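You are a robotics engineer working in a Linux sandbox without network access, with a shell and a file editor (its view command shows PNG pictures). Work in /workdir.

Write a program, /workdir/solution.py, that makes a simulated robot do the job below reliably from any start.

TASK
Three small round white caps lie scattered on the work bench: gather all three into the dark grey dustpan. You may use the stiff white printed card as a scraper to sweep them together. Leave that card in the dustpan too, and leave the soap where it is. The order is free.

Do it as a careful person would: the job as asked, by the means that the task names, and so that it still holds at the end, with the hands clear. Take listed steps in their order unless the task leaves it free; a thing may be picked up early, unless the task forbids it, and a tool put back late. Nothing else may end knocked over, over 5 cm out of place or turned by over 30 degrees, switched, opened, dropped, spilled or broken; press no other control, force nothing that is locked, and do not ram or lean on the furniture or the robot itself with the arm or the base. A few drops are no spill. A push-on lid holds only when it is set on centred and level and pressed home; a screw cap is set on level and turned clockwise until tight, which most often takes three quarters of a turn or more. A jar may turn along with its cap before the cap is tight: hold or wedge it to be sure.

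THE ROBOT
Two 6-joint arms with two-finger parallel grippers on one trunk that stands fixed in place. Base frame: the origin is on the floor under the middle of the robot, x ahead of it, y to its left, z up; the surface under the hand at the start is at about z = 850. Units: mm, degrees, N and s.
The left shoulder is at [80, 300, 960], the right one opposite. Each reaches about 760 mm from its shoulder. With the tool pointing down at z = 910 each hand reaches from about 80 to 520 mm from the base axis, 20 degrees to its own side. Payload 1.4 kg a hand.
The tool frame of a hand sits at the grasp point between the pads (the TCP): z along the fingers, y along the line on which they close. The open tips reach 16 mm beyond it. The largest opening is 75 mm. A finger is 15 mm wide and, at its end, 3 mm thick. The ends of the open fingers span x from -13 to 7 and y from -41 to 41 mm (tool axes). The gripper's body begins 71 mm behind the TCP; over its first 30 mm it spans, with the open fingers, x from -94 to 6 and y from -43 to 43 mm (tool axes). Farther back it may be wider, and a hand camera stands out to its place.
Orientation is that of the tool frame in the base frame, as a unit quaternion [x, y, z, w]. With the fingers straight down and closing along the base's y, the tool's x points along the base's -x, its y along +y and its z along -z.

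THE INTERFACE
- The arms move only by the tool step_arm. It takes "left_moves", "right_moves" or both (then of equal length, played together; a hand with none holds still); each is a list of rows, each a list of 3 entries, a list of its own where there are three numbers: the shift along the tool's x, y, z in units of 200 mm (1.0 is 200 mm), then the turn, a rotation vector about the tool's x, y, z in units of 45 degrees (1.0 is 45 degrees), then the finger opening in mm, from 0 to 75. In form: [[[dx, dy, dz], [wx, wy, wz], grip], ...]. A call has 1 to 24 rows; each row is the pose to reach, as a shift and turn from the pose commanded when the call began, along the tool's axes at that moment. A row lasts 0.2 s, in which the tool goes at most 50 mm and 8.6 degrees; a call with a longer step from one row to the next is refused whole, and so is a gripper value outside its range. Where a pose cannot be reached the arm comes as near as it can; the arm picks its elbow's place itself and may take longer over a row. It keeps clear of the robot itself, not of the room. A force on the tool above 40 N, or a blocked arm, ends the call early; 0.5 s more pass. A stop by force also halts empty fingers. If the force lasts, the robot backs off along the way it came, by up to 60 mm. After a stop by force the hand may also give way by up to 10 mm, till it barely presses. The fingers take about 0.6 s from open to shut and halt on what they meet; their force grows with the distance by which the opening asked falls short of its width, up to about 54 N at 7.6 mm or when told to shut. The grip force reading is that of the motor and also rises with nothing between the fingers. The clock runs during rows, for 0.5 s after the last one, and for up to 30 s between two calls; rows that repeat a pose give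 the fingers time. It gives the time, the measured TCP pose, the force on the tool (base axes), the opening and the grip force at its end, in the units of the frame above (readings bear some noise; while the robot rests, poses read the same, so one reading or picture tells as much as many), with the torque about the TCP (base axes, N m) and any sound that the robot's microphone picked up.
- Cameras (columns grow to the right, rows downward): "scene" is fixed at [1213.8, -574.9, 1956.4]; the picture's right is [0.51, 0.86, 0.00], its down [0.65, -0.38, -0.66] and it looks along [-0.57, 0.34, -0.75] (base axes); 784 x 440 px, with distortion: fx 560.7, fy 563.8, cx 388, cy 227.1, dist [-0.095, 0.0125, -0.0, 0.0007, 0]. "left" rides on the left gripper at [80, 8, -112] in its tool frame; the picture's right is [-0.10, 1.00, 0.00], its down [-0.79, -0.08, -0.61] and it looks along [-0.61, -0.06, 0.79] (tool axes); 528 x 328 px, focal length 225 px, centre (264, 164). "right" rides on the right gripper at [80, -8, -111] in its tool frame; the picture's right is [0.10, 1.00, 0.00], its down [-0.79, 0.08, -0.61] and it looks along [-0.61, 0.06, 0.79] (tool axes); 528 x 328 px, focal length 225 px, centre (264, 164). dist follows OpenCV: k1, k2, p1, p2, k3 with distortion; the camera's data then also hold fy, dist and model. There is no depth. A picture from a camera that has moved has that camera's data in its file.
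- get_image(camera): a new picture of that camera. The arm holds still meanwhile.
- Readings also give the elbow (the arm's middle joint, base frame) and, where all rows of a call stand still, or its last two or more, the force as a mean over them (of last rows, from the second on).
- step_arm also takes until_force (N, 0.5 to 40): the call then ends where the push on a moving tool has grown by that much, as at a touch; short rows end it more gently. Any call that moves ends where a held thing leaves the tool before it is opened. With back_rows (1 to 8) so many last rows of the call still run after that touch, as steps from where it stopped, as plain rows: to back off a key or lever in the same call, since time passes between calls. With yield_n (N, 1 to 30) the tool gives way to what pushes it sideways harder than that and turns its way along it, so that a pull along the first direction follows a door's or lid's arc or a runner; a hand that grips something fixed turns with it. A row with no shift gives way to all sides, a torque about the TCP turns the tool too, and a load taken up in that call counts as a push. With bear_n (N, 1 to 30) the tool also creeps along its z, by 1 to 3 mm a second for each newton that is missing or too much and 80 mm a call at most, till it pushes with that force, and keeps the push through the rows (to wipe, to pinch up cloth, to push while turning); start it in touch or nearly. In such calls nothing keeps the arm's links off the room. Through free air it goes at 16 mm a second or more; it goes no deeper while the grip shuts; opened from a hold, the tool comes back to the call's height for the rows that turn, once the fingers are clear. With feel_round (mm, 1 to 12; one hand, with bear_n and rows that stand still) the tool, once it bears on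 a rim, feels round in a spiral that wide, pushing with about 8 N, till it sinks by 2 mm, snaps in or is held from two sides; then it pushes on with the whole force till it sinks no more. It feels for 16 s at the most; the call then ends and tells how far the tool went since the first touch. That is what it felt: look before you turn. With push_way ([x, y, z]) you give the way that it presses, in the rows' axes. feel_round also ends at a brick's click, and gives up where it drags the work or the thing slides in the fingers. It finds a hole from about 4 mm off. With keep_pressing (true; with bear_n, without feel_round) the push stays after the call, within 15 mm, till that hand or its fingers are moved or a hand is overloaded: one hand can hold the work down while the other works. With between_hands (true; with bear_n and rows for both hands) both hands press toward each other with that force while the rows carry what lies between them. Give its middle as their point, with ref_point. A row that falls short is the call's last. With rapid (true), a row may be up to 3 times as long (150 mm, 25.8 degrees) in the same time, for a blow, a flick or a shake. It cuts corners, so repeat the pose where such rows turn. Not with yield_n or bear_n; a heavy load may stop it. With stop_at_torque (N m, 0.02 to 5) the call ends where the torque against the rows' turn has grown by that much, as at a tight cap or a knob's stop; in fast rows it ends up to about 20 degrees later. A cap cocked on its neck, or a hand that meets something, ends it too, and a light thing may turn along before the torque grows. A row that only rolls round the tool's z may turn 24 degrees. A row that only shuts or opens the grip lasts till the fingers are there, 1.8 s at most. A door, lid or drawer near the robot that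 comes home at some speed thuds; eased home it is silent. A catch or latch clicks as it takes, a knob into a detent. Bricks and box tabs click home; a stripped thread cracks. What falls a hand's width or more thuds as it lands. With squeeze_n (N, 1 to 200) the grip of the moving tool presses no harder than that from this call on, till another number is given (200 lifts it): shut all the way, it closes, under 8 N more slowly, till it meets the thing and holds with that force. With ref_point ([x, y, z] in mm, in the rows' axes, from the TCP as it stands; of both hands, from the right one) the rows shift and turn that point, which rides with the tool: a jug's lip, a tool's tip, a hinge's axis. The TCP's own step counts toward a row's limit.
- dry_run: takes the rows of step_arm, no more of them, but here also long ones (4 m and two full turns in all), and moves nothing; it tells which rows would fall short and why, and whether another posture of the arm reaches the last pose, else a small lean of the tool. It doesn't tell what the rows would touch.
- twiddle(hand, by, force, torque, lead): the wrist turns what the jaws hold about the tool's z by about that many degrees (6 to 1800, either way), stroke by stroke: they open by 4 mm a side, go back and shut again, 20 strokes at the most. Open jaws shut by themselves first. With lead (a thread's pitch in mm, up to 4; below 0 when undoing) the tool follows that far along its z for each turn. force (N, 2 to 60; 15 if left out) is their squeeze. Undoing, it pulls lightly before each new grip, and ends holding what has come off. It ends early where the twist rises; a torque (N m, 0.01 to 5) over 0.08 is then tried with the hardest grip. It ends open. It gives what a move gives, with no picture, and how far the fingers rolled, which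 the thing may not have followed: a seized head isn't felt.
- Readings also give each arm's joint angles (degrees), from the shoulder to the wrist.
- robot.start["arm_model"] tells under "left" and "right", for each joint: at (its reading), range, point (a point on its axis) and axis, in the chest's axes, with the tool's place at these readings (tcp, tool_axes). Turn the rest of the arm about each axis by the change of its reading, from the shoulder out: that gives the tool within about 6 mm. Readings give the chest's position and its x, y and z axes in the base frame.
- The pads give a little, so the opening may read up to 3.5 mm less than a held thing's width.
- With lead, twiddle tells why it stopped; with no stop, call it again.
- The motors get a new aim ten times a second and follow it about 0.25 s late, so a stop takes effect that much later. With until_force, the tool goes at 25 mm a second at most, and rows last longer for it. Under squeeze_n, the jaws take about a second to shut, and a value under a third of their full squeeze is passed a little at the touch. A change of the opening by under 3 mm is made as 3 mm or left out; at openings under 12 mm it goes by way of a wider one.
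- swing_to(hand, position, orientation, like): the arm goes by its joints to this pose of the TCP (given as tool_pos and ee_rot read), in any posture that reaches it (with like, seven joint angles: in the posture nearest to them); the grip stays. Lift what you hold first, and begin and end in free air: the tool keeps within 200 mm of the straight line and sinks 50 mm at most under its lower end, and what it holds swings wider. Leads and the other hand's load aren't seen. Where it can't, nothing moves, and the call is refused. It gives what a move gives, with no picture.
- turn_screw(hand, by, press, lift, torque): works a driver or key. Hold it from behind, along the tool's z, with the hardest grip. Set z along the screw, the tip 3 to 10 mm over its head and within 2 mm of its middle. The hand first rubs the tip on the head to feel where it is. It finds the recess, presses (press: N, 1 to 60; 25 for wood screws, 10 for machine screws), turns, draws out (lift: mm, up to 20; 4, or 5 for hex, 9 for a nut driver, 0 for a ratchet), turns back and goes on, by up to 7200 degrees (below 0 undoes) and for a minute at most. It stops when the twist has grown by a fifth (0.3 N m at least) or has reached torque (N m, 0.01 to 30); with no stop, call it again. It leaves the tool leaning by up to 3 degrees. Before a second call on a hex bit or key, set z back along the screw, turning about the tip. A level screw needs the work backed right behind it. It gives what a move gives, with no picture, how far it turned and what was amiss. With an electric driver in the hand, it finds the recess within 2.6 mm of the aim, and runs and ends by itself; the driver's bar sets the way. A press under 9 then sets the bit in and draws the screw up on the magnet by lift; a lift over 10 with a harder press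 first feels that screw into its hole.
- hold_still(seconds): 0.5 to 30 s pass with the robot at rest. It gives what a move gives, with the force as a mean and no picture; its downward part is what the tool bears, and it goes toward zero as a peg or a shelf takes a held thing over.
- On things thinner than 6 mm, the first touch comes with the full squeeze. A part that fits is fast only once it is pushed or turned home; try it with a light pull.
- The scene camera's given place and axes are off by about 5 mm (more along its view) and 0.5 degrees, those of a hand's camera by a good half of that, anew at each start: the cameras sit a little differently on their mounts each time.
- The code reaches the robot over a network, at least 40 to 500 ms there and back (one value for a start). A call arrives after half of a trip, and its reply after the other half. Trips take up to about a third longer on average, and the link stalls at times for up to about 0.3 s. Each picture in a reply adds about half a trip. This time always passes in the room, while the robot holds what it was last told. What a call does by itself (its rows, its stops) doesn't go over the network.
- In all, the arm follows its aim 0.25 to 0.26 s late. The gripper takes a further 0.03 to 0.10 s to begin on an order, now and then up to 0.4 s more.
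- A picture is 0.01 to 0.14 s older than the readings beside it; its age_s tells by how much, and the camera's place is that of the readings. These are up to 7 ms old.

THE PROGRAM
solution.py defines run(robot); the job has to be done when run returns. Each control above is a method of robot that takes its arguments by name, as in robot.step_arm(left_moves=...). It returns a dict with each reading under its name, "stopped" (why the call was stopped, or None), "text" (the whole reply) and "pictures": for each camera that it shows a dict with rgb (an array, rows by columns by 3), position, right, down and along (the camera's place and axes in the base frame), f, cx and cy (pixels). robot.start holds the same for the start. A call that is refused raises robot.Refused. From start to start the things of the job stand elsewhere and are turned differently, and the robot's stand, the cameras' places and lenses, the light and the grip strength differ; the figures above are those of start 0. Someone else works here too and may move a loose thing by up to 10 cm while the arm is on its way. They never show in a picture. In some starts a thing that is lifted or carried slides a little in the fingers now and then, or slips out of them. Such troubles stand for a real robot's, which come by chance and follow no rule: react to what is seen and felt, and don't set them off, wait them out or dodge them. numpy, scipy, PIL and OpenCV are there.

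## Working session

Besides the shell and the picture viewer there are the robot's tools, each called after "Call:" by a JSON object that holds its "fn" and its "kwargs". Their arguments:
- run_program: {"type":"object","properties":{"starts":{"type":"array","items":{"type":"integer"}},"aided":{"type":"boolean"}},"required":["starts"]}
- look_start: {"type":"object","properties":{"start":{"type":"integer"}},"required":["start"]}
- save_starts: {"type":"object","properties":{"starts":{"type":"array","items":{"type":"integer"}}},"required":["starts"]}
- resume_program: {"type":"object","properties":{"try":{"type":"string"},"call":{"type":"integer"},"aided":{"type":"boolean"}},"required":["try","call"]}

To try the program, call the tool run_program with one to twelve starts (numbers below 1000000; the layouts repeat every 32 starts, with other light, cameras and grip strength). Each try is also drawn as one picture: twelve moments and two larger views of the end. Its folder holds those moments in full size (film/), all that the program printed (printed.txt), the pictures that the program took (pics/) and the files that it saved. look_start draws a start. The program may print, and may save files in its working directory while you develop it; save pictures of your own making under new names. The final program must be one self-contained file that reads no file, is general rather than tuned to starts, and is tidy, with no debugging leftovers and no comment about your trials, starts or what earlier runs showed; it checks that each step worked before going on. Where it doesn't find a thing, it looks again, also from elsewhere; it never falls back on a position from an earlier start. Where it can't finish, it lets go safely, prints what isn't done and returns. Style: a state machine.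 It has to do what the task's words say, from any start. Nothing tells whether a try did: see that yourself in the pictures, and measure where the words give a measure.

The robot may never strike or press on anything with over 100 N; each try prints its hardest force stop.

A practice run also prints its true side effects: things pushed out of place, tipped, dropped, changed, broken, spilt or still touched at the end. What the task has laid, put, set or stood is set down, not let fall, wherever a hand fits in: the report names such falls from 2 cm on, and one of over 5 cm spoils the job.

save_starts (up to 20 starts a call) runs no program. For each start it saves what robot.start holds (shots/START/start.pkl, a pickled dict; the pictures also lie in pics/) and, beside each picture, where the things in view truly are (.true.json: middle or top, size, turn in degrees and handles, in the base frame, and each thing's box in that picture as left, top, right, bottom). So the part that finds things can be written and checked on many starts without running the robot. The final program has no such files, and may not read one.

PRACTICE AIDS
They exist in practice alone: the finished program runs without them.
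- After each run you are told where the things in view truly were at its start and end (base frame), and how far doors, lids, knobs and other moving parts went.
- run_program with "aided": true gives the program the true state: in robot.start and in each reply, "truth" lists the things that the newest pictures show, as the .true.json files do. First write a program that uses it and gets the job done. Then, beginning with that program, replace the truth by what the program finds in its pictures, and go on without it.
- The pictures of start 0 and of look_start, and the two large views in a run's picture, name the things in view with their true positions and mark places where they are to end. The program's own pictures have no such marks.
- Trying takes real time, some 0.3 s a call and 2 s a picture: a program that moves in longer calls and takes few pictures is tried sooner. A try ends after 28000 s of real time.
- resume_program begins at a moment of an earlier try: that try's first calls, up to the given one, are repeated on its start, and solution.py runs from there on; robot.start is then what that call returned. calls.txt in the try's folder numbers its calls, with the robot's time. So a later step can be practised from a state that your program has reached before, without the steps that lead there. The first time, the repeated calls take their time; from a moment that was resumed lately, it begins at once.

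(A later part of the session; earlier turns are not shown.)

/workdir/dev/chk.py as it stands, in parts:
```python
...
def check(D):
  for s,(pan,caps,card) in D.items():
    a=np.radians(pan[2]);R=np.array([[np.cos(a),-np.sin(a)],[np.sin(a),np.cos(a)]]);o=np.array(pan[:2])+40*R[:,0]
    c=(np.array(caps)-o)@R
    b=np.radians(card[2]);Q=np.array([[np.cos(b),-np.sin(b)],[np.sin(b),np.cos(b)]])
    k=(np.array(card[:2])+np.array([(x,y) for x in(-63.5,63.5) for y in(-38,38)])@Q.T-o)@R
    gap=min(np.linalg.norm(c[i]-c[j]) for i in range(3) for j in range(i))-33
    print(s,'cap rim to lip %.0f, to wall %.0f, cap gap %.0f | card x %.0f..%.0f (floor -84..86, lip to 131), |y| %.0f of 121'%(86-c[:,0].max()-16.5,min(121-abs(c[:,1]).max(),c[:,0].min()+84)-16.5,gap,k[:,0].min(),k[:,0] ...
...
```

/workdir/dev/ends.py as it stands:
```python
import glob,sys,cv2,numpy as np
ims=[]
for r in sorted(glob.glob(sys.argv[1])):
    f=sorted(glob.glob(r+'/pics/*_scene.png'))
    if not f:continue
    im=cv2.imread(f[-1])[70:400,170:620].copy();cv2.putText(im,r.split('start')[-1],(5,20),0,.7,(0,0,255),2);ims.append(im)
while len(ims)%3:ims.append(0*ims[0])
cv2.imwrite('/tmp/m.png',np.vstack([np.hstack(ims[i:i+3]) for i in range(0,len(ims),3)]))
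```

Call:
{"fn": "run_program", "kwargs": {"starts": [180,181,182,183,184,185,186,187,188,189,190,199]}}

```text
start 180: the program ran to its end; ended at 200 s after 140 calls; force stops 0; side effects: none; picture: runs/040_start180/film.png
truly, at the start (base frame, mm): lime shampoo cap middle [460.0, 20.0, 860.0], turned 90.0 degrees; dustpan middle [550.0, -308.0, 882.0], turned 90.0 degrees; gummy bottle cap middle [610.0, 170.0, 860.0], turned 90.0 degrees; musk shampoo cap middle [480.0, 140.0, 860.0], turned 90.0 degrees; shelf care card middle [600.0, 30.0, 914.0], turned 90.0 degrees; shea soap box middle [600.0, 30.0, 882.0], turned 90.0 degrees; dusty rose soap pack middle [780.0, 245.0, 879.0], turned 90.0 degrees; dusty lemon soap pack middle [790.0, 130.0, 878.0], turned 90.0 degrees; self-inking stamp middle [720.0, -470.0, 894.0], turned -90.0 degrees; stamp's sprung foot middle [720.0, -470.0, 869.0], slid to -0.0 (shut 0.0, open 12.0)
truly, at the end (base frame, mm): lime shampoo cap middle [532.0, -235.0, 864.0], turned 59.0 degrees; dustpan middle [550.0, -308.0, 882.0], turned 90.0 degrees; gummy bottle cap middle [499.0, -283.0, 864.0], turned -42.0 degrees; musk shampoo cap middle [465.0, -236.0, 864.0], turned 42.0 degrees; shelf care card middle [601.0, -251.0, 854.0], turned 91.0 degrees
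truly, parts that move: stamp's sprung foot slides from 0 (shut) to 12 (open) mm: -0 at the start, -0 to -0 on the way, -0 at the end; scan key slides from 0 (shut) to 2 (open) mm: -0 at the start, -0 to -0 on the way, -0 at the end; kitchen scale tare button slides from 0 (shut) to 2 (open) mm: -0 at the start, -0 to -0 on the way, -0 at the end
Done: the three caps and the card lie in the dustpan.

start 181: the program ran to its end; ended at 272 s after 143 calls; force stops 0; side effects: none; picture: runs/040_start181/film.png
truly, at the start (base frame, mm): lime shampoo cap middle [360.0, 70.0, 860.0], turned 90.0 degrees; dustpan middle [405.0, -298.0, 882.0], turned 90.0 degrees; gummy bottle cap middle [510.0, 220.0, 860.0], turned 90.0 degrees; musk shampoo cap middle [380.0, 190.0, 860.0], turned 90.0 degrees; shelf care card middle [500.0, 80.0, 914.0], turned 90.0 degrees; shea soap box middle [500.0, 80.0, 882.0], turned 90.0 degrees; dusty rose soap pack middle [680.0, 295.0, 879.0], turned 90.0 degrees; self-inking stamp middle [620.0, -420.0, 894.0], turned -90.0 degrees; stamp's sprung foot middle [620.0, -420.0, 869.0], slid to -0.0 (shut 0.0, open 12.0); dusty lemon soap pack middle [690.0, 180.0, 878.0], turned 90.0 degrees; sticky herbal soap pack middle [680.0, -80.0, 878.0], turned 90.0 degrees; dusty aqua soap pack middle [670.0, 50.0, 878.0], turned 90.0 degrees
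truly, at the end (base frame, mm): lime shampoo cap middle [389.0, -221.0, 864.0], turned 52.0 degrees; dustpan middle [403.0, -292.0, 882.0], turned 89.0 degrees; gummy bottle cap middle [352.0, -270.0, 864.0], turned -74.0 degrees; musk shampoo cap middle [322.0, -223.0, 864.0], turned 35.0 degrees; shelf care card middle [456.0, -240.0, 854.0], turned 91.0 degrees
truly, parts that move: stamp's sprung foot slides from 0 (shut) to 12 (open) mm: -0 at the start, -0 to -0 on the way, -0 at the end; scan key slides from 0 (shut) to 2 (open) mm: -0 at the start, -0 to -0 on the way, -0 at the end
Done: the three caps and the card lie in the dustpan.

start 182: the program ran to its end; ended at 160 s after 114 calls; force stops 0; side effects: none; picture: runs/040_start182/film.png
truly, at the start (base frame, mm): lime shampoo cap middle [460.0, -30.0, 860.0], turned 90.0 degrees; dustpan middle [489.0, -374.0, 882.0], turned 85.0 degrees; gummy bottle cap middle [610.0, 120.0, 860.0], turned 90.0 degrees; musk shampoo cap middle [480.0, 90.0, 860.0], turned 90.0 degrees; shelf care card middle [600.0, -20.0, 914.0], turned 90.0 degrees; shea soap box middle [600.0, -20.0, 882.0], turned 90.0 degrees; self-inking stamp middle [720.0, -520.0, 894.0], turned -90.0 degrees; stamp's sprung foot middle [720.0, -520.0, 869.0], slid to -0.0 (shut 0.0, open 12.0); dusty rose soap pack middle [780.0, 195.0, 879.0], turned 90.0 degrees; sticky herbal soap pack middle [780.0, -180.0, 878.0], turned 90.0 degrees; dusty aqua soap pack middle [770.0, -50.0, 878.0], turned 90.0 degrees
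truly, at the end (base frame, mm): lime shampoo cap middle [477.0, -303.0, 864.0], turned 57.0 degrees; dustpan middle [489.0, -374.0, 882.0], turned 85.0 degrees; gummy bottle cap middle [489.0, -353.0, 864.0], turned -36.0 degrees; musk shampoo cap middle [425.0, -330.0, 864.0], turned 44.0 degrees; shelf care card middle [550.0, -321.0, 854.0], turned 84.0 degrees
truly, parts that move: stamp's sprung foot slides from 0 (shut) to 12 (open) mm: -0 at the start, -0 to -0 on the way, -0 at the end; scan key slides from 0 (shut) to 2 (open) mm: -0 at the start, -0 to -0 on the way, -0 at the end
Done: the three caps and the card lie in the dustpan.

start 183: the program ran to its end; ended at 220 s after 138 calls; force stops 0; side effects: none; picture: runs/040_start183/film.png
truly, at the start (base frame, mm): lime shampoo cap middle [410.0, 70.0, 860.0], turned 90.0 degrees; dustpan middle [502.0, -263.0, 882.0], turned 87.0 degrees; gummy bottle cap middle [560.0, 220.0, 860.0], turned 90.0 degrees; musk shampoo cap middle [430.0, 190.0, 860.0], turned 90.0 degrees; shelf care card middle [550.0, 80.0, 914.0], turned 90.0 degrees; shea soap box middle [550.0, 80.0, 882.0], turned 90.0 degrees; self-inking stamp middle [670.0, -420.0, 894.0], turned -90.0 degrees; stamp's sprung foot middle [670.0, -420.0, 869.0], slid to -0.0 (shut 0.0, open 12.0); dusty rose soap pack middle [730.0, 295.0, 879.0], turned 90.0 degrees; dusty lemon soap pack middle [740.0, 180.0, 878.0], turned 90.0 degrees; sticky herbal soap pack middle [730.0, -80.0, 878.0], turned 90.0 degrees; dusty aqua soap pack middle [720.0, 50.0, 878.0], turned 90.0 degrees
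truly, at the end (base frame, mm): lime shampoo cap middle [492.0, -192.0, 864.0], turned 58.0 degrees; dustpan middle [502.0, -263.0, 882.0], turned 87.0 degrees; gummy bottle cap middle [452.0, -242.0, 864.0], turned -21.0 degrees; musk shampoo cap middle [426.0, -191.0, 864.0], turned 44.0 degrees; shelf care card middle [555.0, -210.0, 854.0], turned 87.0 degrees
truly, parts that move: stamp's sprung foot slides from 0 (shut) to 12 (open) mm: -0 at the start, -0 to -0 on the way, -0 at the end; scan key slides from 0 (shut) to 2 (open) mm: -0 at the start, -0 to -0 on the way, -0 at the end; kitchen scale tare button slides from 0 (shut) to 2 (open) mm: -0 at the start, -0 to -0 on the way, -0 at the end
Done: the three caps and the card lie in the dustpan.

start 184: the program ran to its end; ended at 234 s after 143 calls; force stops 0; side effects: none; picture: runs/040_start184/film.png
truly, at the start (base frame, mm): lime shampoo cap middle [360.0, 70.0, 860.0], turned 90.0 degrees; dustpan middle [422.0, -235.0, 882.0], turned -75.0 degrees; gummy bottle cap middle [510.0, 220.0, 860.0], turned 90.0 degrees; musk shampoo cap middle [380.0, 190.0, 860.0], turned 90.0 degrees; shelf care card middle [500.0, 80.0, 914.0], turned 90.0 degrees; shea soap box middle [500.0, 80.0, 882.0], turned 90.0 degrees; self-inking stamp middle [620.0, -420.0, 894.0], turned -90.0 degrees; stamp's sprung foot middle [620.0, -420.0, 869.0], slid to -0.0 (shut 0.0, open 12.0); dusty rose soap pack middle [680.0, 295.0, 879.0], turned 90.0 degrees; dusty lemon soap pack middle [690.0, 180.0, 878.0], turned 90.0 degrees; sticky herbal soap pack middle [680.0, -80.0, 878.0], turned 90.0 degrees; dusty aqua soap pack middle [670.0, 50.0, 878.0], turned 90.0 degrees; scan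 key middle [800.0, -320.0, 879.0], slid to -0.0 (shut 0.0, open 2.0)
truly, at the end (base frame, mm): lime shampoo cap middle [437.0, -298.0, 864.0], turned 37.0 degrees; dustpan middle [424.0, -231.0, 882.0], turned -76.0 degrees; gummy bottle cap middle [377.0, -261.0, 864.0], turned 109.0 degrees; musk shampoo cap middle [359.0, -323.0, 864.0], turned 39.0 degrees; shelf care card middle [486.0, -277.0, 854.0], turned 103.0 degrees
truly, parts that move: stamp's sprung foot slides from 0 (shut) to 12 (open) mm: -0 at the start, -0 to -0 on the way, -0 at the end; scan key slides from 0 (shut) to 2 (open) mm: -0 at the start, -0 to -0 on the way, -0 at the end; kitchen scale tare button slides from 0 (shut) to 2 (open) mm: -0 at the start, -0 to -0 on the way, -0 at the end; print key slides from 0 (shut) to 2 (open) mm: -0 at the start, -0 to -0 on the way, -0 at the end; top pedestal drawer slides from 0 (shut) to 455 (open) mm: 0 at the start, 0 to 0 on the way, 0 at the end
Done: the three caps and the card lie in the dustpan.

start 185: the program ran to its end; ended at 233 s after 146 calls; force stops 0; side effects: none; picture: runs/040_start185/film.png
truly, at the start (base frame, mm): lime shampoo cap middle [460.0, 20.0, 860.0], turned 90.0 degrees; dustpan middle [550.0, -308.0, 882.0], turned 90.0 degrees; gummy bottle cap middle [610.0, 170.0, 860.0], turned 90.0 degrees; musk shampoo cap middle [480.0, 140.0, 860.0], turned 90.0 degrees; shelf care card middle [600.0, 30.0, 914.0], turned 90.0 degrees; shea soap box middle [600.0, 30.0, 882.0], turned 90.0 degrees; dusty rose soap pack middle [780.0, 245.0, 879.0], turned 90.0 degrees; dusty lemon soap pack middle [790.0, 130.0, 878.0], turned 90.0 degrees; self-inking stamp middle [720.0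, -470.0, 894.0], turned -90.0 degrees; stamp's sprung foot middle [720.0, -470.0, 869.0], slid to -0.0 (shut 0.0, open 12.0)
truly, at the end (base frame, mm): lime shampoo cap middle [528.0, -234.0, 864.0], turned 58.0 degrees; dustpan middle [549.0, -307.0, 882.0], turned 90.0 degrees; gummy bottle cap middle [498.0, -283.0, 864.0], turned -40.0 degrees; musk shampoo cap middle [464.0, -235.0, 864.0], turned 47.0 degrees; shelf care card middle [600.0, -251.0, 854.0], turned 90.0 degrees
truly, parts that move: stamp's sprung foot slides from 0 (shut) to 12 (open) mm: -0 at the start, -0 to -0 on the way, -0 at the end; scan key slides from 0 (shut) to 2 (open) mm: -0 at the start, -0 to -0 on the way, -0 at the end; kitchen scale tare button slides from 0 (shut) to 2 (open) mm: -0 at the start, -0 to -0 on the way, -0 at the end
Done: the three caps and the card lie in the dustpan.

start 186: the program ran to its end; ended at 224 s after 138 calls; force stops 0; side effects: none; picture: runs/040_start186/film.png
truly, at the start (base frame, mm): lime shampoo cap middle [410.0, 70.0, 860.0], turned 90.0 degrees; dustpan middle [500.0, -254.0, 882.0], turned 90.0 degrees; gummy bottle cap middle [560.0, 220.0, 860.0], turned 90.0 degrees; musk shampoo cap middle [430.0, 190.0, 860.0], turned 90.0 degrees; shelf care card middle [550.0, 80.0, 914.0], turned 90.0 degrees; shea soap box middle [550.0, 80.0, 882.0], turned 90.0 degrees; self-inking stamp middle [670.0, -420.0, 894.0], turned -90.0 degrees; stamp's sprung foot middle [670.0, -420.0, 869.0], slid to -0.0 (shut 0.0, open 12.0); dusty rose soap pack middle [730.0, 295.0, 879.0], turned 90.0 degrees; dusty lemon soap pack middle [740.0, 180.0, 878.0], turned 90.0 degrees; sticky herbal soap pack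 middle [730.0, -80.0, 878.0], turned 90.0 degrees; dusty aqua soap pack middle [720.0, 50.0, 878.0], turned 90.0 degrees
truly, at the end (base frame, mm): lime shampoo cap middle [485.0, -185.0, 864.0], turned 59.0 degrees; dustpan middle [500.0, -254.0, 882.0], turned 90.0 degrees; gummy bottle cap middle [450.0, -233.0, 864.0], turned -63.0 degrees; musk shampoo cap middle [413.0, -184.0, 864.0], turned 44.0 degrees; shelf care card middle [552.0, -196.0, 854.0], turned 90.0 degrees
truly, parts that move: stamp's sprung foot slides from 0 (shut) to 12 (open) mm: -0 at the start, -0 to -0 on the way, -0 at the end; scan key slides from 0 (shut) to 2 (open) mm: -0 at the start, -0 to -0 on the way, -0 at the end
Done: the three caps and the card lie in the dustpan.

start 187: the program ran to its end; ended at 188 s after 133 calls; force stops 0; side effects: none; picture: runs/040_start187/film.png
truly, at the start (base frame, mm): lime shampoo cap middle [460.0, 20.0, 860.0], turned 90.0 degrees; dustpan middle [521.0, -264.0, 882.0], turned 78.0 degrees; gummy bottle cap middle [610.0, 170.0, 860.0], turned 90.0 degrees; musk shampoo cap middle [480.0, 140.0, 860.0], turned 90.0 degrees; shelf care card middle [600.0, 30.0, 914.0], turned 90.0 degrees; shea soap box middle [600.0, 30.0, 882.0], turned 90.0 degrees; dusty rose soap pack middle [780.0, 245.0, 879.0], turned 90.0 degrees; dusty lemon soap pack middle [790.0, 130.0, 878.0], turned 90.0 degrees; self-inking stamp middle [720.0, -470.0, 894.0], turned -90.0 degrees; stamp's sprung foot middle [720.0, -470.0, 869.0], slid to -0.0 (shut 0.0, open 12.0)
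truly, at the end (base frame, mm): lime shampoo cap middle [522.0, -192.0, 864.0], turned 63.0 degrees; dustpan middle [521.0, -263.0, 882.0], turned 78.0 degrees; gummy bottle cap middle [479.0, -239.0, 864.0], turned 130.0 degrees; musk shampoo cap middle [450.0, -176.0, 864.0], turned 40.0 degrees; shelf care card middle [583.0, -220.0, 854.0], turned 77.0 degrees
truly, parts that move: stamp's sprung foot slides from 0 (shut) to 12 (open) mm: -0 at the start, -0 to -0 on the way, -0 at the end; scan key slides from 0 (shut) to 2 (open) mm: -0 at the start, -0 to -0 on the way, -0 at the end
Done: the three caps and the card lie in the dustpan.

start 188: the program ran to its end; ended at 223 s after 144 calls; force stops 0; side effects: none; picture: runs/040_start188/film.png
truly, at the start (base frame, mm): lime shampoo cap middle [410.0, 20.0, 860.0], turned 90.0 degrees; dustpan middle [497.0, -348.0, 882.0], turned 85.0 degrees; gummy bottle cap middle [560.0, 170.0, 860.0], turned 90.0 degrees; musk shampoo cap middle [430.0, 140.0, 860.0], turned 90.0 degrees; shelf care card middle [550.0, 30.0, 914.0], turned 90.0 degrees; shea soap box middle [550.0, 30.0, 882.0], turned 90.0 degrees; self-inking stamp middle [670.0, -470.0, 894.0], turned -90.0 degrees; stamp's sprung foot middle [670.0, -470.0, 869.0], slid to -0.0 (shut 0.0, open 12.0); dusty rose soap pack middle [730.0, 245.0, 879.0], turned 90.0 degrees; sticky herbal soap pack middle [730.0, -130.0, 878.0], turned 90.0 degrees; dusty lemon soap pack middle [740.0, 130.0, 878.0], turned 90.0 degrees; dusty aqua soap pack middle [720.0, 0.0, 878.0], turned 90.0 degrees
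truly, at the end (base frame, mm): lime shampoo cap middle [488.0, -278.0, 864.0], turned 50.0 degrees; dustpan middle [497.0, -348.0, 882.0], turned 85.0 degrees; gummy bottle cap middle [437.0, -320.0, 864.0], turned -72.0 degrees; musk shampoo cap middle [421.0, -274.0, 864.0], turned 39.0 degrees; shelf care card middle [554.0, -297.0, 854.0], turned 85.0 degrees
truly, parts that move: stamp's sprung foot slides from 0 (shut) to 12 (open) mm: -0 at the start, -0 to -0 on the way, -0 at the end; scan key slides from 0 (shut) to 2 (open) mm: -0 at the start, -0 to -0 on the way, -0 at the end; kitchen scale tare button slides from 0 (shut) to 2 (open) mm: -0 at the start, -0 to -0 on the way, -0 at the end; print key slides from 0 (shut) to 2 (open) mm: -0 at the start, -0 to -0 on the way, -0 at the end
Done: the three caps and the card lie in the dustpan.

start 189: the program ran to its end; ended at 183 s after 127 calls; force stops 0; side effects: none; picture: runs/040_start189/film.png
truly, at the start (base frame, mm): lime shampoo cap middle [460.0, 20.0, 860.0], turned 90.0 degrees; dustpan middle [517.0, -254.0, 882.0], turned 85.0 degrees; gummy bottle cap middle [610.0, 170.0, 860.0], turned 90.0 degrees; musk shampoo cap middle [480.0, 140.0, 860.0], turned 90.0 degrees; shelf care card middle [600.0, 30.0, 914.0], turned 90.0 degrees; shea soap box middle [600.0, 30.0, 882.0], turned 90.0 degrees; dusty rose soap pack middle [780.0, 245.0, 879.0], turned 90.0 degrees; dusty lemon soap pack middle [790.0, 130.0, 878.0], turned 90.0 degrees; self-inking stamp middle [720.0, -470.0, 894.0], turned -90.0 degrees; stamp's sprung foot middle [720.0, -470.0, 869.0], slid to -0.0 (shut 0.0, open 12.0)
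truly, at the end (base frame, mm): lime shampoo cap middle [508.0, -181.0, 864.0], turned 65.0 degrees; dustpan middle [517.0, -253.0, 882.0], turned 85.0 degrees; gummy bottle cap middle [470.0, -228.0, 864.0], turned 86.0 degrees; musk shampoo cap middle [453.0, -173.0, 864.0], turned 42.0 degrees; shelf care card middle [568.0, -204.0, 854.0], turned 86.0 degrees
truly, parts that move: stamp's sprung foot slides from 0 (shut) to 12 (open) mm: -0 at the start, -0 to -0 on the way, -0 at the end; scan key slides from 0 (shut) to 2 (open) mm: -0 at the start, -0 to -0 on the way, -0 at the end; kitchen scale tare button slides from 0 (shut) to 2 (open) mm: -0 at the start, -0 to -0 on the way, -0 at the end
Done: the three caps and the card lie in the dustpan.

start 190: the program ran to its end; ended at 240 s after 147 calls; force stops 0; side effects: none; picture: runs/040_start190/film.png
truly, at the start (base frame, mm): lime shampoo cap middle [410.0, 70.0, 860.0], turned 90.0 degrees; dustpan middle [500.0, -255.0, 882.0], turned 89.0 degrees; gummy bottle cap middle [560.0, 220.0, 860.0], turned 90.0 degrees; musk shampoo cap middle [430.0, 190.0, 860.0], turned 90.0 degrees; shelf care card middle [550.0, 80.0, 914.0], turned 90.0 degrees; shea soap box middle [550.0, 80.0, 882.0], turned 90.0 degrees; self-inking stamp middle [670.0, -420.0, 894.0], turned -90.0 degrees; stamp's sprung foot middle [670.0, -420.0, 869.0], slid to -0.0 (shut 0.0, open 12.0); dusty rose soap pack middle [730.0, 295.0, 879.0], turned 90.0 degrees; dusty lemon soap pack middle [740.0, 180.0, 878.0], turned 90.0 degrees; sticky herbal soap pack middle [730.0, -80.0, 878.0], turned 90.0 degrees; dusty aqua soap pack middle [720.0, 50.0, 878.0], turned 90.0 degrees
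truly, at the end (base frame, mm): lime shampoo cap middle [486.0, -180.0, 864.0], turned 58.0 degrees; dustpan middle [506.0, -256.0, 882.0], turned 90.0 degrees; gummy bottle cap middle [468.0, -237.0, 864.0], turned 97.0 degrees; musk shampoo cap middle [419.0, -185.0, 864.0], turned 47.0 degrees; shelf care card middle [557.0, -202.0, 854.0], turned 91.0 degrees
truly, parts that move: stamp's sprung foot slides from 0 (shut) to 12 (open) mm: -0 at the start, -0 to -0 on the way, -0 at the end; scan key slides from 0 (shut) to 2 (open) mm: -0 at the start, -0 to -0 on the way, -0 at the end; kitchen scale tare button slides from 0 (shut) to 2 (open) mm: -0 at the start, -0 to -0 on the way, -0 at the end
Done: the three caps and the card lie in the dustpan.

start 199: the program ran to its end; ended at 195 s after 137 calls; force stops 0; side effects: none; picture: runs/040_start199/film.png
truly, at the start (base frame, mm): lime shampoo cap middle [410.0, 20.0, 860.0], turned 90.0 degrees; dustpan middle [454.0, -258.0, 882.0], turned 89.0 degrees; gummy bottle cap middle [560.0, 170.0, 860.0], turned 90.0 degrees; musk shampoo cap middle [430.0, 140.0, 860.0], turned 90.0 degrees; shelf care card middle [550.0, 30.0, 914.0], turned 90.0 degrees; shea soap box middle [550.0, 30.0, 882.0], turned 90.0 degrees; self-inking stamp middle [670.0, -470.0, 894.0], turned -90.0 degrees; stamp's sprung foot middle [670.0, -470.0, 869.0], slid to -0.0 (shut 0.0, open 12.0); dusty rose soap pack middle [730.0, 245.0, 879.0], turned 90.0 degrees; sticky herbal soap pack middle [730.0, -130.0, 878.0], turned 90.0 degrees; dusty lemon soap pack middle [740.0, 130.0, 878.0], turned 90.0 degrees; dusty aqua soap pack middle [720.0, 0.0, 878.0], turned 90.0 degrees
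truly, at the end (base frame, mm): lime shampoo cap middle [438.0, -190.0, 864.0], turned 62.0 degrees; dustpan middle [454.0, -259.0, 882.0], turned 89.0 degrees; gummy bottle cap middle [406.0, -233.0, 864.0], turned -64.0 degrees; musk shampoo cap middle [372.0, -184.0, 864.0], turned 30.0 degrees; shelf care card middle [504.0, -205.0, 854.0], turned 89.0 degrees
truly, parts that move: stamp's sprung foot slides from 0 (shut) to 12 (open) mm: -0 at the start, -0 to -0 on the way, -0 at the end; scan key slides from 0 (shut) to 2 (open) mm: -0 at the start, -0 to -0 on the way, -0 at the end; kitchen scale tare button slides from 0 (shut) to 2 (open) mm: -0 at the start, -0 to -0 on the way, -0 at the end
Done: the three caps and the card lie in the dustpan.
```

```bash
cd /workdir/dev; cat chk.py; PYTHONPATH=. python3 - <<'E'
from chk import check
check({
180:((550,-308,90),[(532,-235),(499,-283),(465,-236)],(601,-251,91)),
181:((403,-292,89),[(389,-221),(352,-270),(322,-223)],(456,-240,91)),
182:((489,-374,85),[(477,-303),(489,-353),(425,-330)],(550,-321,84)),
183:((502,-263,87),[(492,-192),(452,-242),(426,-191)],(555,-210,87)),
184:((424,-231,-76),[(437,-298),(377,-261),(359,-323)],(486,-277,103)),
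185:((549,-307,90),[(528,-234),(498,-283),(464,-235)],(600,-251,90)),
186:((500,-254,90),[(485,-185),(450,-233),(413,-184)],(552,-196,90)),
187:((521,-263,78),[(522,-192),(479,-239),(450,-176)],(583,-220,77)),
188:((497,-348,85),[(488,-278),(437,-320),(421,-274)],(554,-297,85)),
189:((517,-253,85),[(508,-181),(470,-228),(453,-173)],(568,-204,86)),
190:((506,-256,90),[(486,-180),(468,-237),(419,-185)],(557,-202,91)),
199:((454,-259,89),[(438,-190),(406,-233),(372,-184)],(504,-205,89))})
E
python3 ends.py '../runs/040*'; cat ../runs/040*/printed.txt | sort | uniq -c
```

```text
import numpy as np,sys
def check(D):
  for s,(pan,caps,card) in D.items():
    a=np.radians(pan[2]);R=np.array([[np.cos(a),-np.sin(a)],[np.sin(a),np.cos(a)]]);o=np.array(pan[:2])+40*R[:,0]
    c=(np.array(caps)-o)@R
    b=np.radians(card[2]);Q=np.array([[np.cos(b),-np.sin(b)],[np.sin(b),np.cos(b)]])
    k=(np.array(card[:2])+np.array([(x,y) for x in(-63.5,63.5) for y in(-38,38)])@Q.T-o)@R
    gap=min(np.linalg.norm(c[i]-c[j]) for i in range(3) for j in range(i))-33
    print(s,'cap rim to lip %.0f, to wall %.0f, cap gap %.0f | card x %.0f..%.0f (floor -84..86, lip to 131), |y| %.0f of 121'%(86-c[:,0].max()-16.5,min(121-abs(c[:,1]).max(),c[:,0].min()+84)-16.5,gap,k[:,0].min(),k[:,0].max(),abs(k[:,1]).max()))
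if __name__=='__main__':check({
118:((489,-373,85),[(477,-302),(474,-352),(425,-331)],(543,-322,85)),
119:((502,-264,87),[(474,-189),(488,-254),(420,-206)],(557,-208,87)),
120:((422,-235,-75),[(428,-309),(413,-257),(374,-302)],(487,-277,103)),
121:((550,-308,90),[(530,-235),(500,-286),(467,-241)],(600,-255,90)),
122:((499,-258,90),[(480,-187),(450,-244),(412,-187)],(549,-202,90)),
123:((521,-262,77),[(519,-189),(474,-234),(453,-175)],(580,-217,78)),
125:((517,-251,84),[(505,-179),(484,-235),(441,-177)],(572,-205,86)),
126:((500,-257,90),[(485,-186),(452,-232),(412,-185)],(552,-204,90)),
127:((517,-321,108),[(481,-258),(464,-310),(432,-274)],(549,-252,107)),
128:((474,-358,79),[(472,-285),(429,-329),(408,-271)],(533,-314,76)),
129:((482,-209,-80),[(477,-281),(438,-235),(407,-295)],(541,-259,99))})
180 cap rim to lip 36, to wall 20, cap gap 25 | card x -47..81 (floor -84..86, lip to 131), |y| 90 of 121
181 cap rim to lip 39, to wall 22, cap gap 23 | card x -52..78 (floor -84..86, lip to 131), |y| 92 of 121
182 cap rim to lip 40, to wall 37, cap gap 18 | card x -46..82 (floor -84..86, lip to 131), |y| 95 of 121
183 cap rim to lip 39, to wall 25, cap gap 24 | card x -48..79 (floor -84..86, lip to 131), |y| 88 of 121
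184 cap rim to lip 36, to wall 19, cap gap 32 | card x -45..84 (floor -84..86, lip to 131), |y| 88 of 121
185 cap rim to lip 36, to wall 20, cap gap 24 | card x -48..80 (floor -84..86, lip to 131), |y| 89 of 121
186 cap rim to lip 40, to wall 18, cap gap 26 | card x -46..82 (floor -84..86, lip to 131), |y| 90 of 121
187 cap rim to lip 39, to wall 17, cap gap 31 | card x -49..79 (floor -84..86, lip to 131), |y| 91 of 121
188 cap rim to lip 41, to wall 22, cap gap 16 | card x -48..79 (floor -84..86, lip to 131), |y| 90 of 121
189 cap rim to lip 35, to wall 34, cap gap 23 | card x -51..77 (floor -84..86, lip to 131), |y| 86 of 121
190 cap rim to lip 34, to wall 18, cap gap 27 | card x -50..78 (floor -84..86, lip to 131), |y| 90 of 121
199 cap rim to lip 36, to wall 21, cap gap 21 | card x -49..78 (floor -84..86, lip to 131), |y| 87 of 121
     12 Done: the three caps and the card lie in the dustpan.
```

View /tmp/m.png

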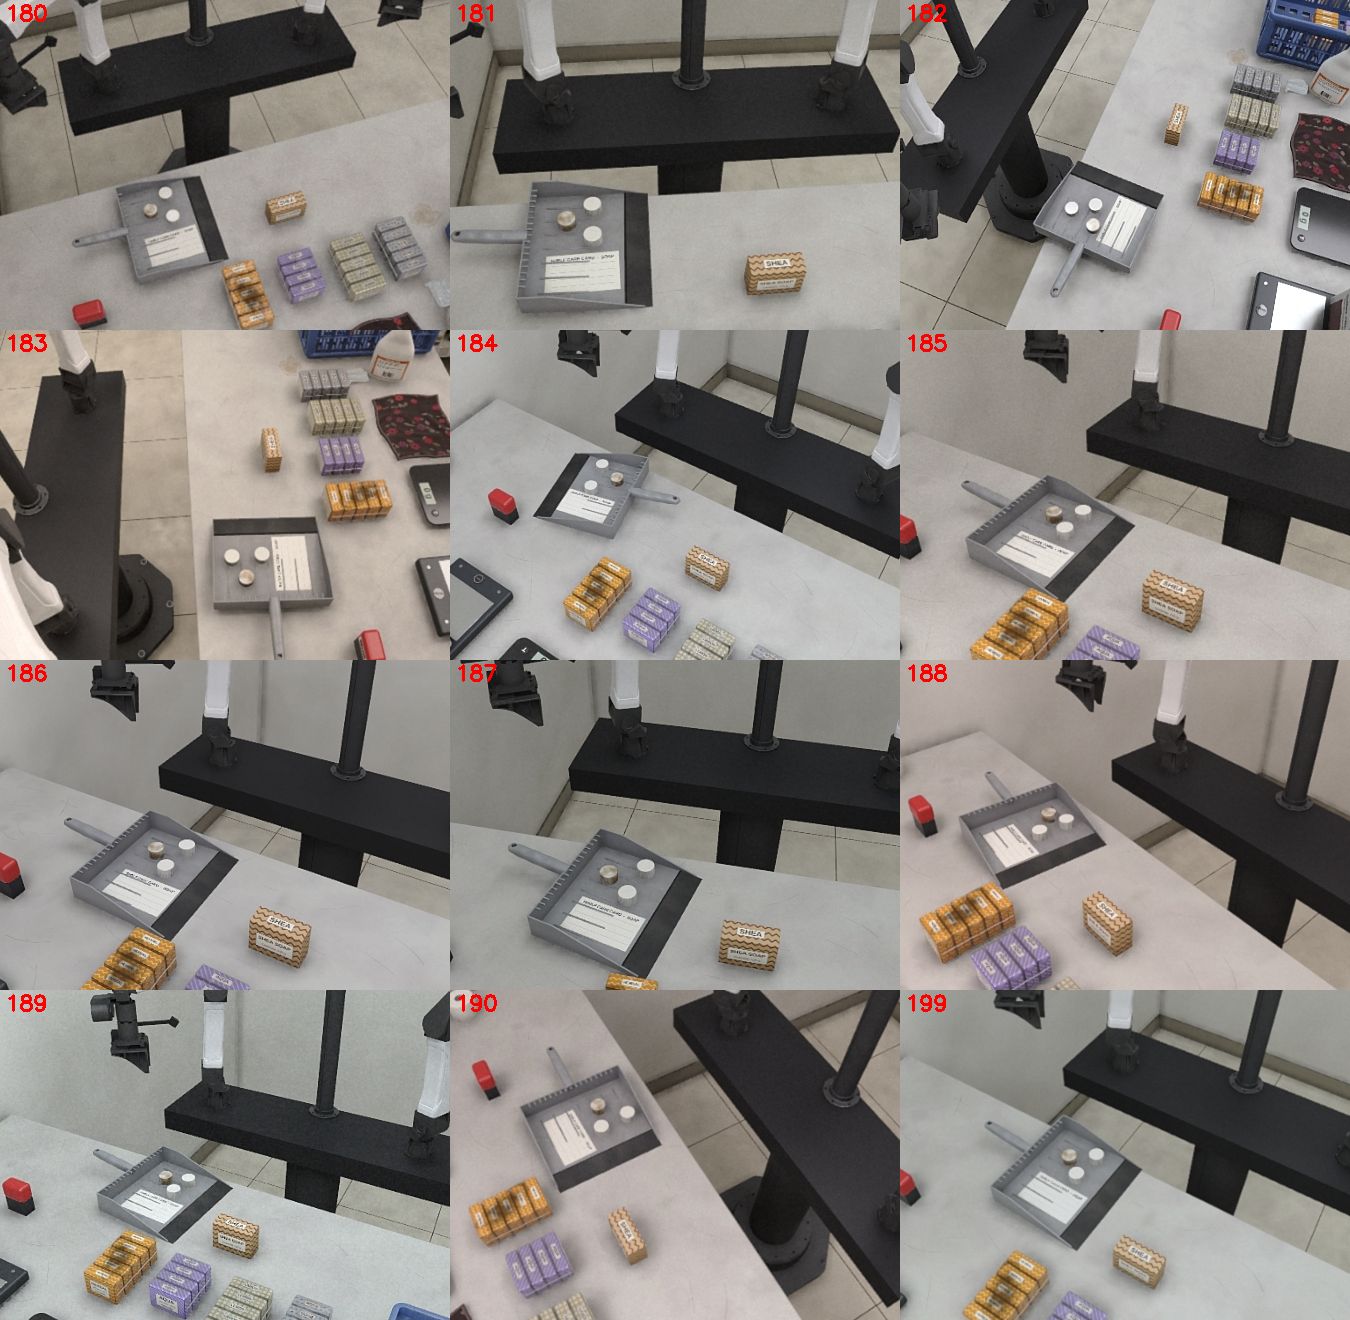

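Call:
{"fn": "run_program", "kwargs": {"starts": [19]}}

```text
start 19: the simulator could not run this start; take another
```

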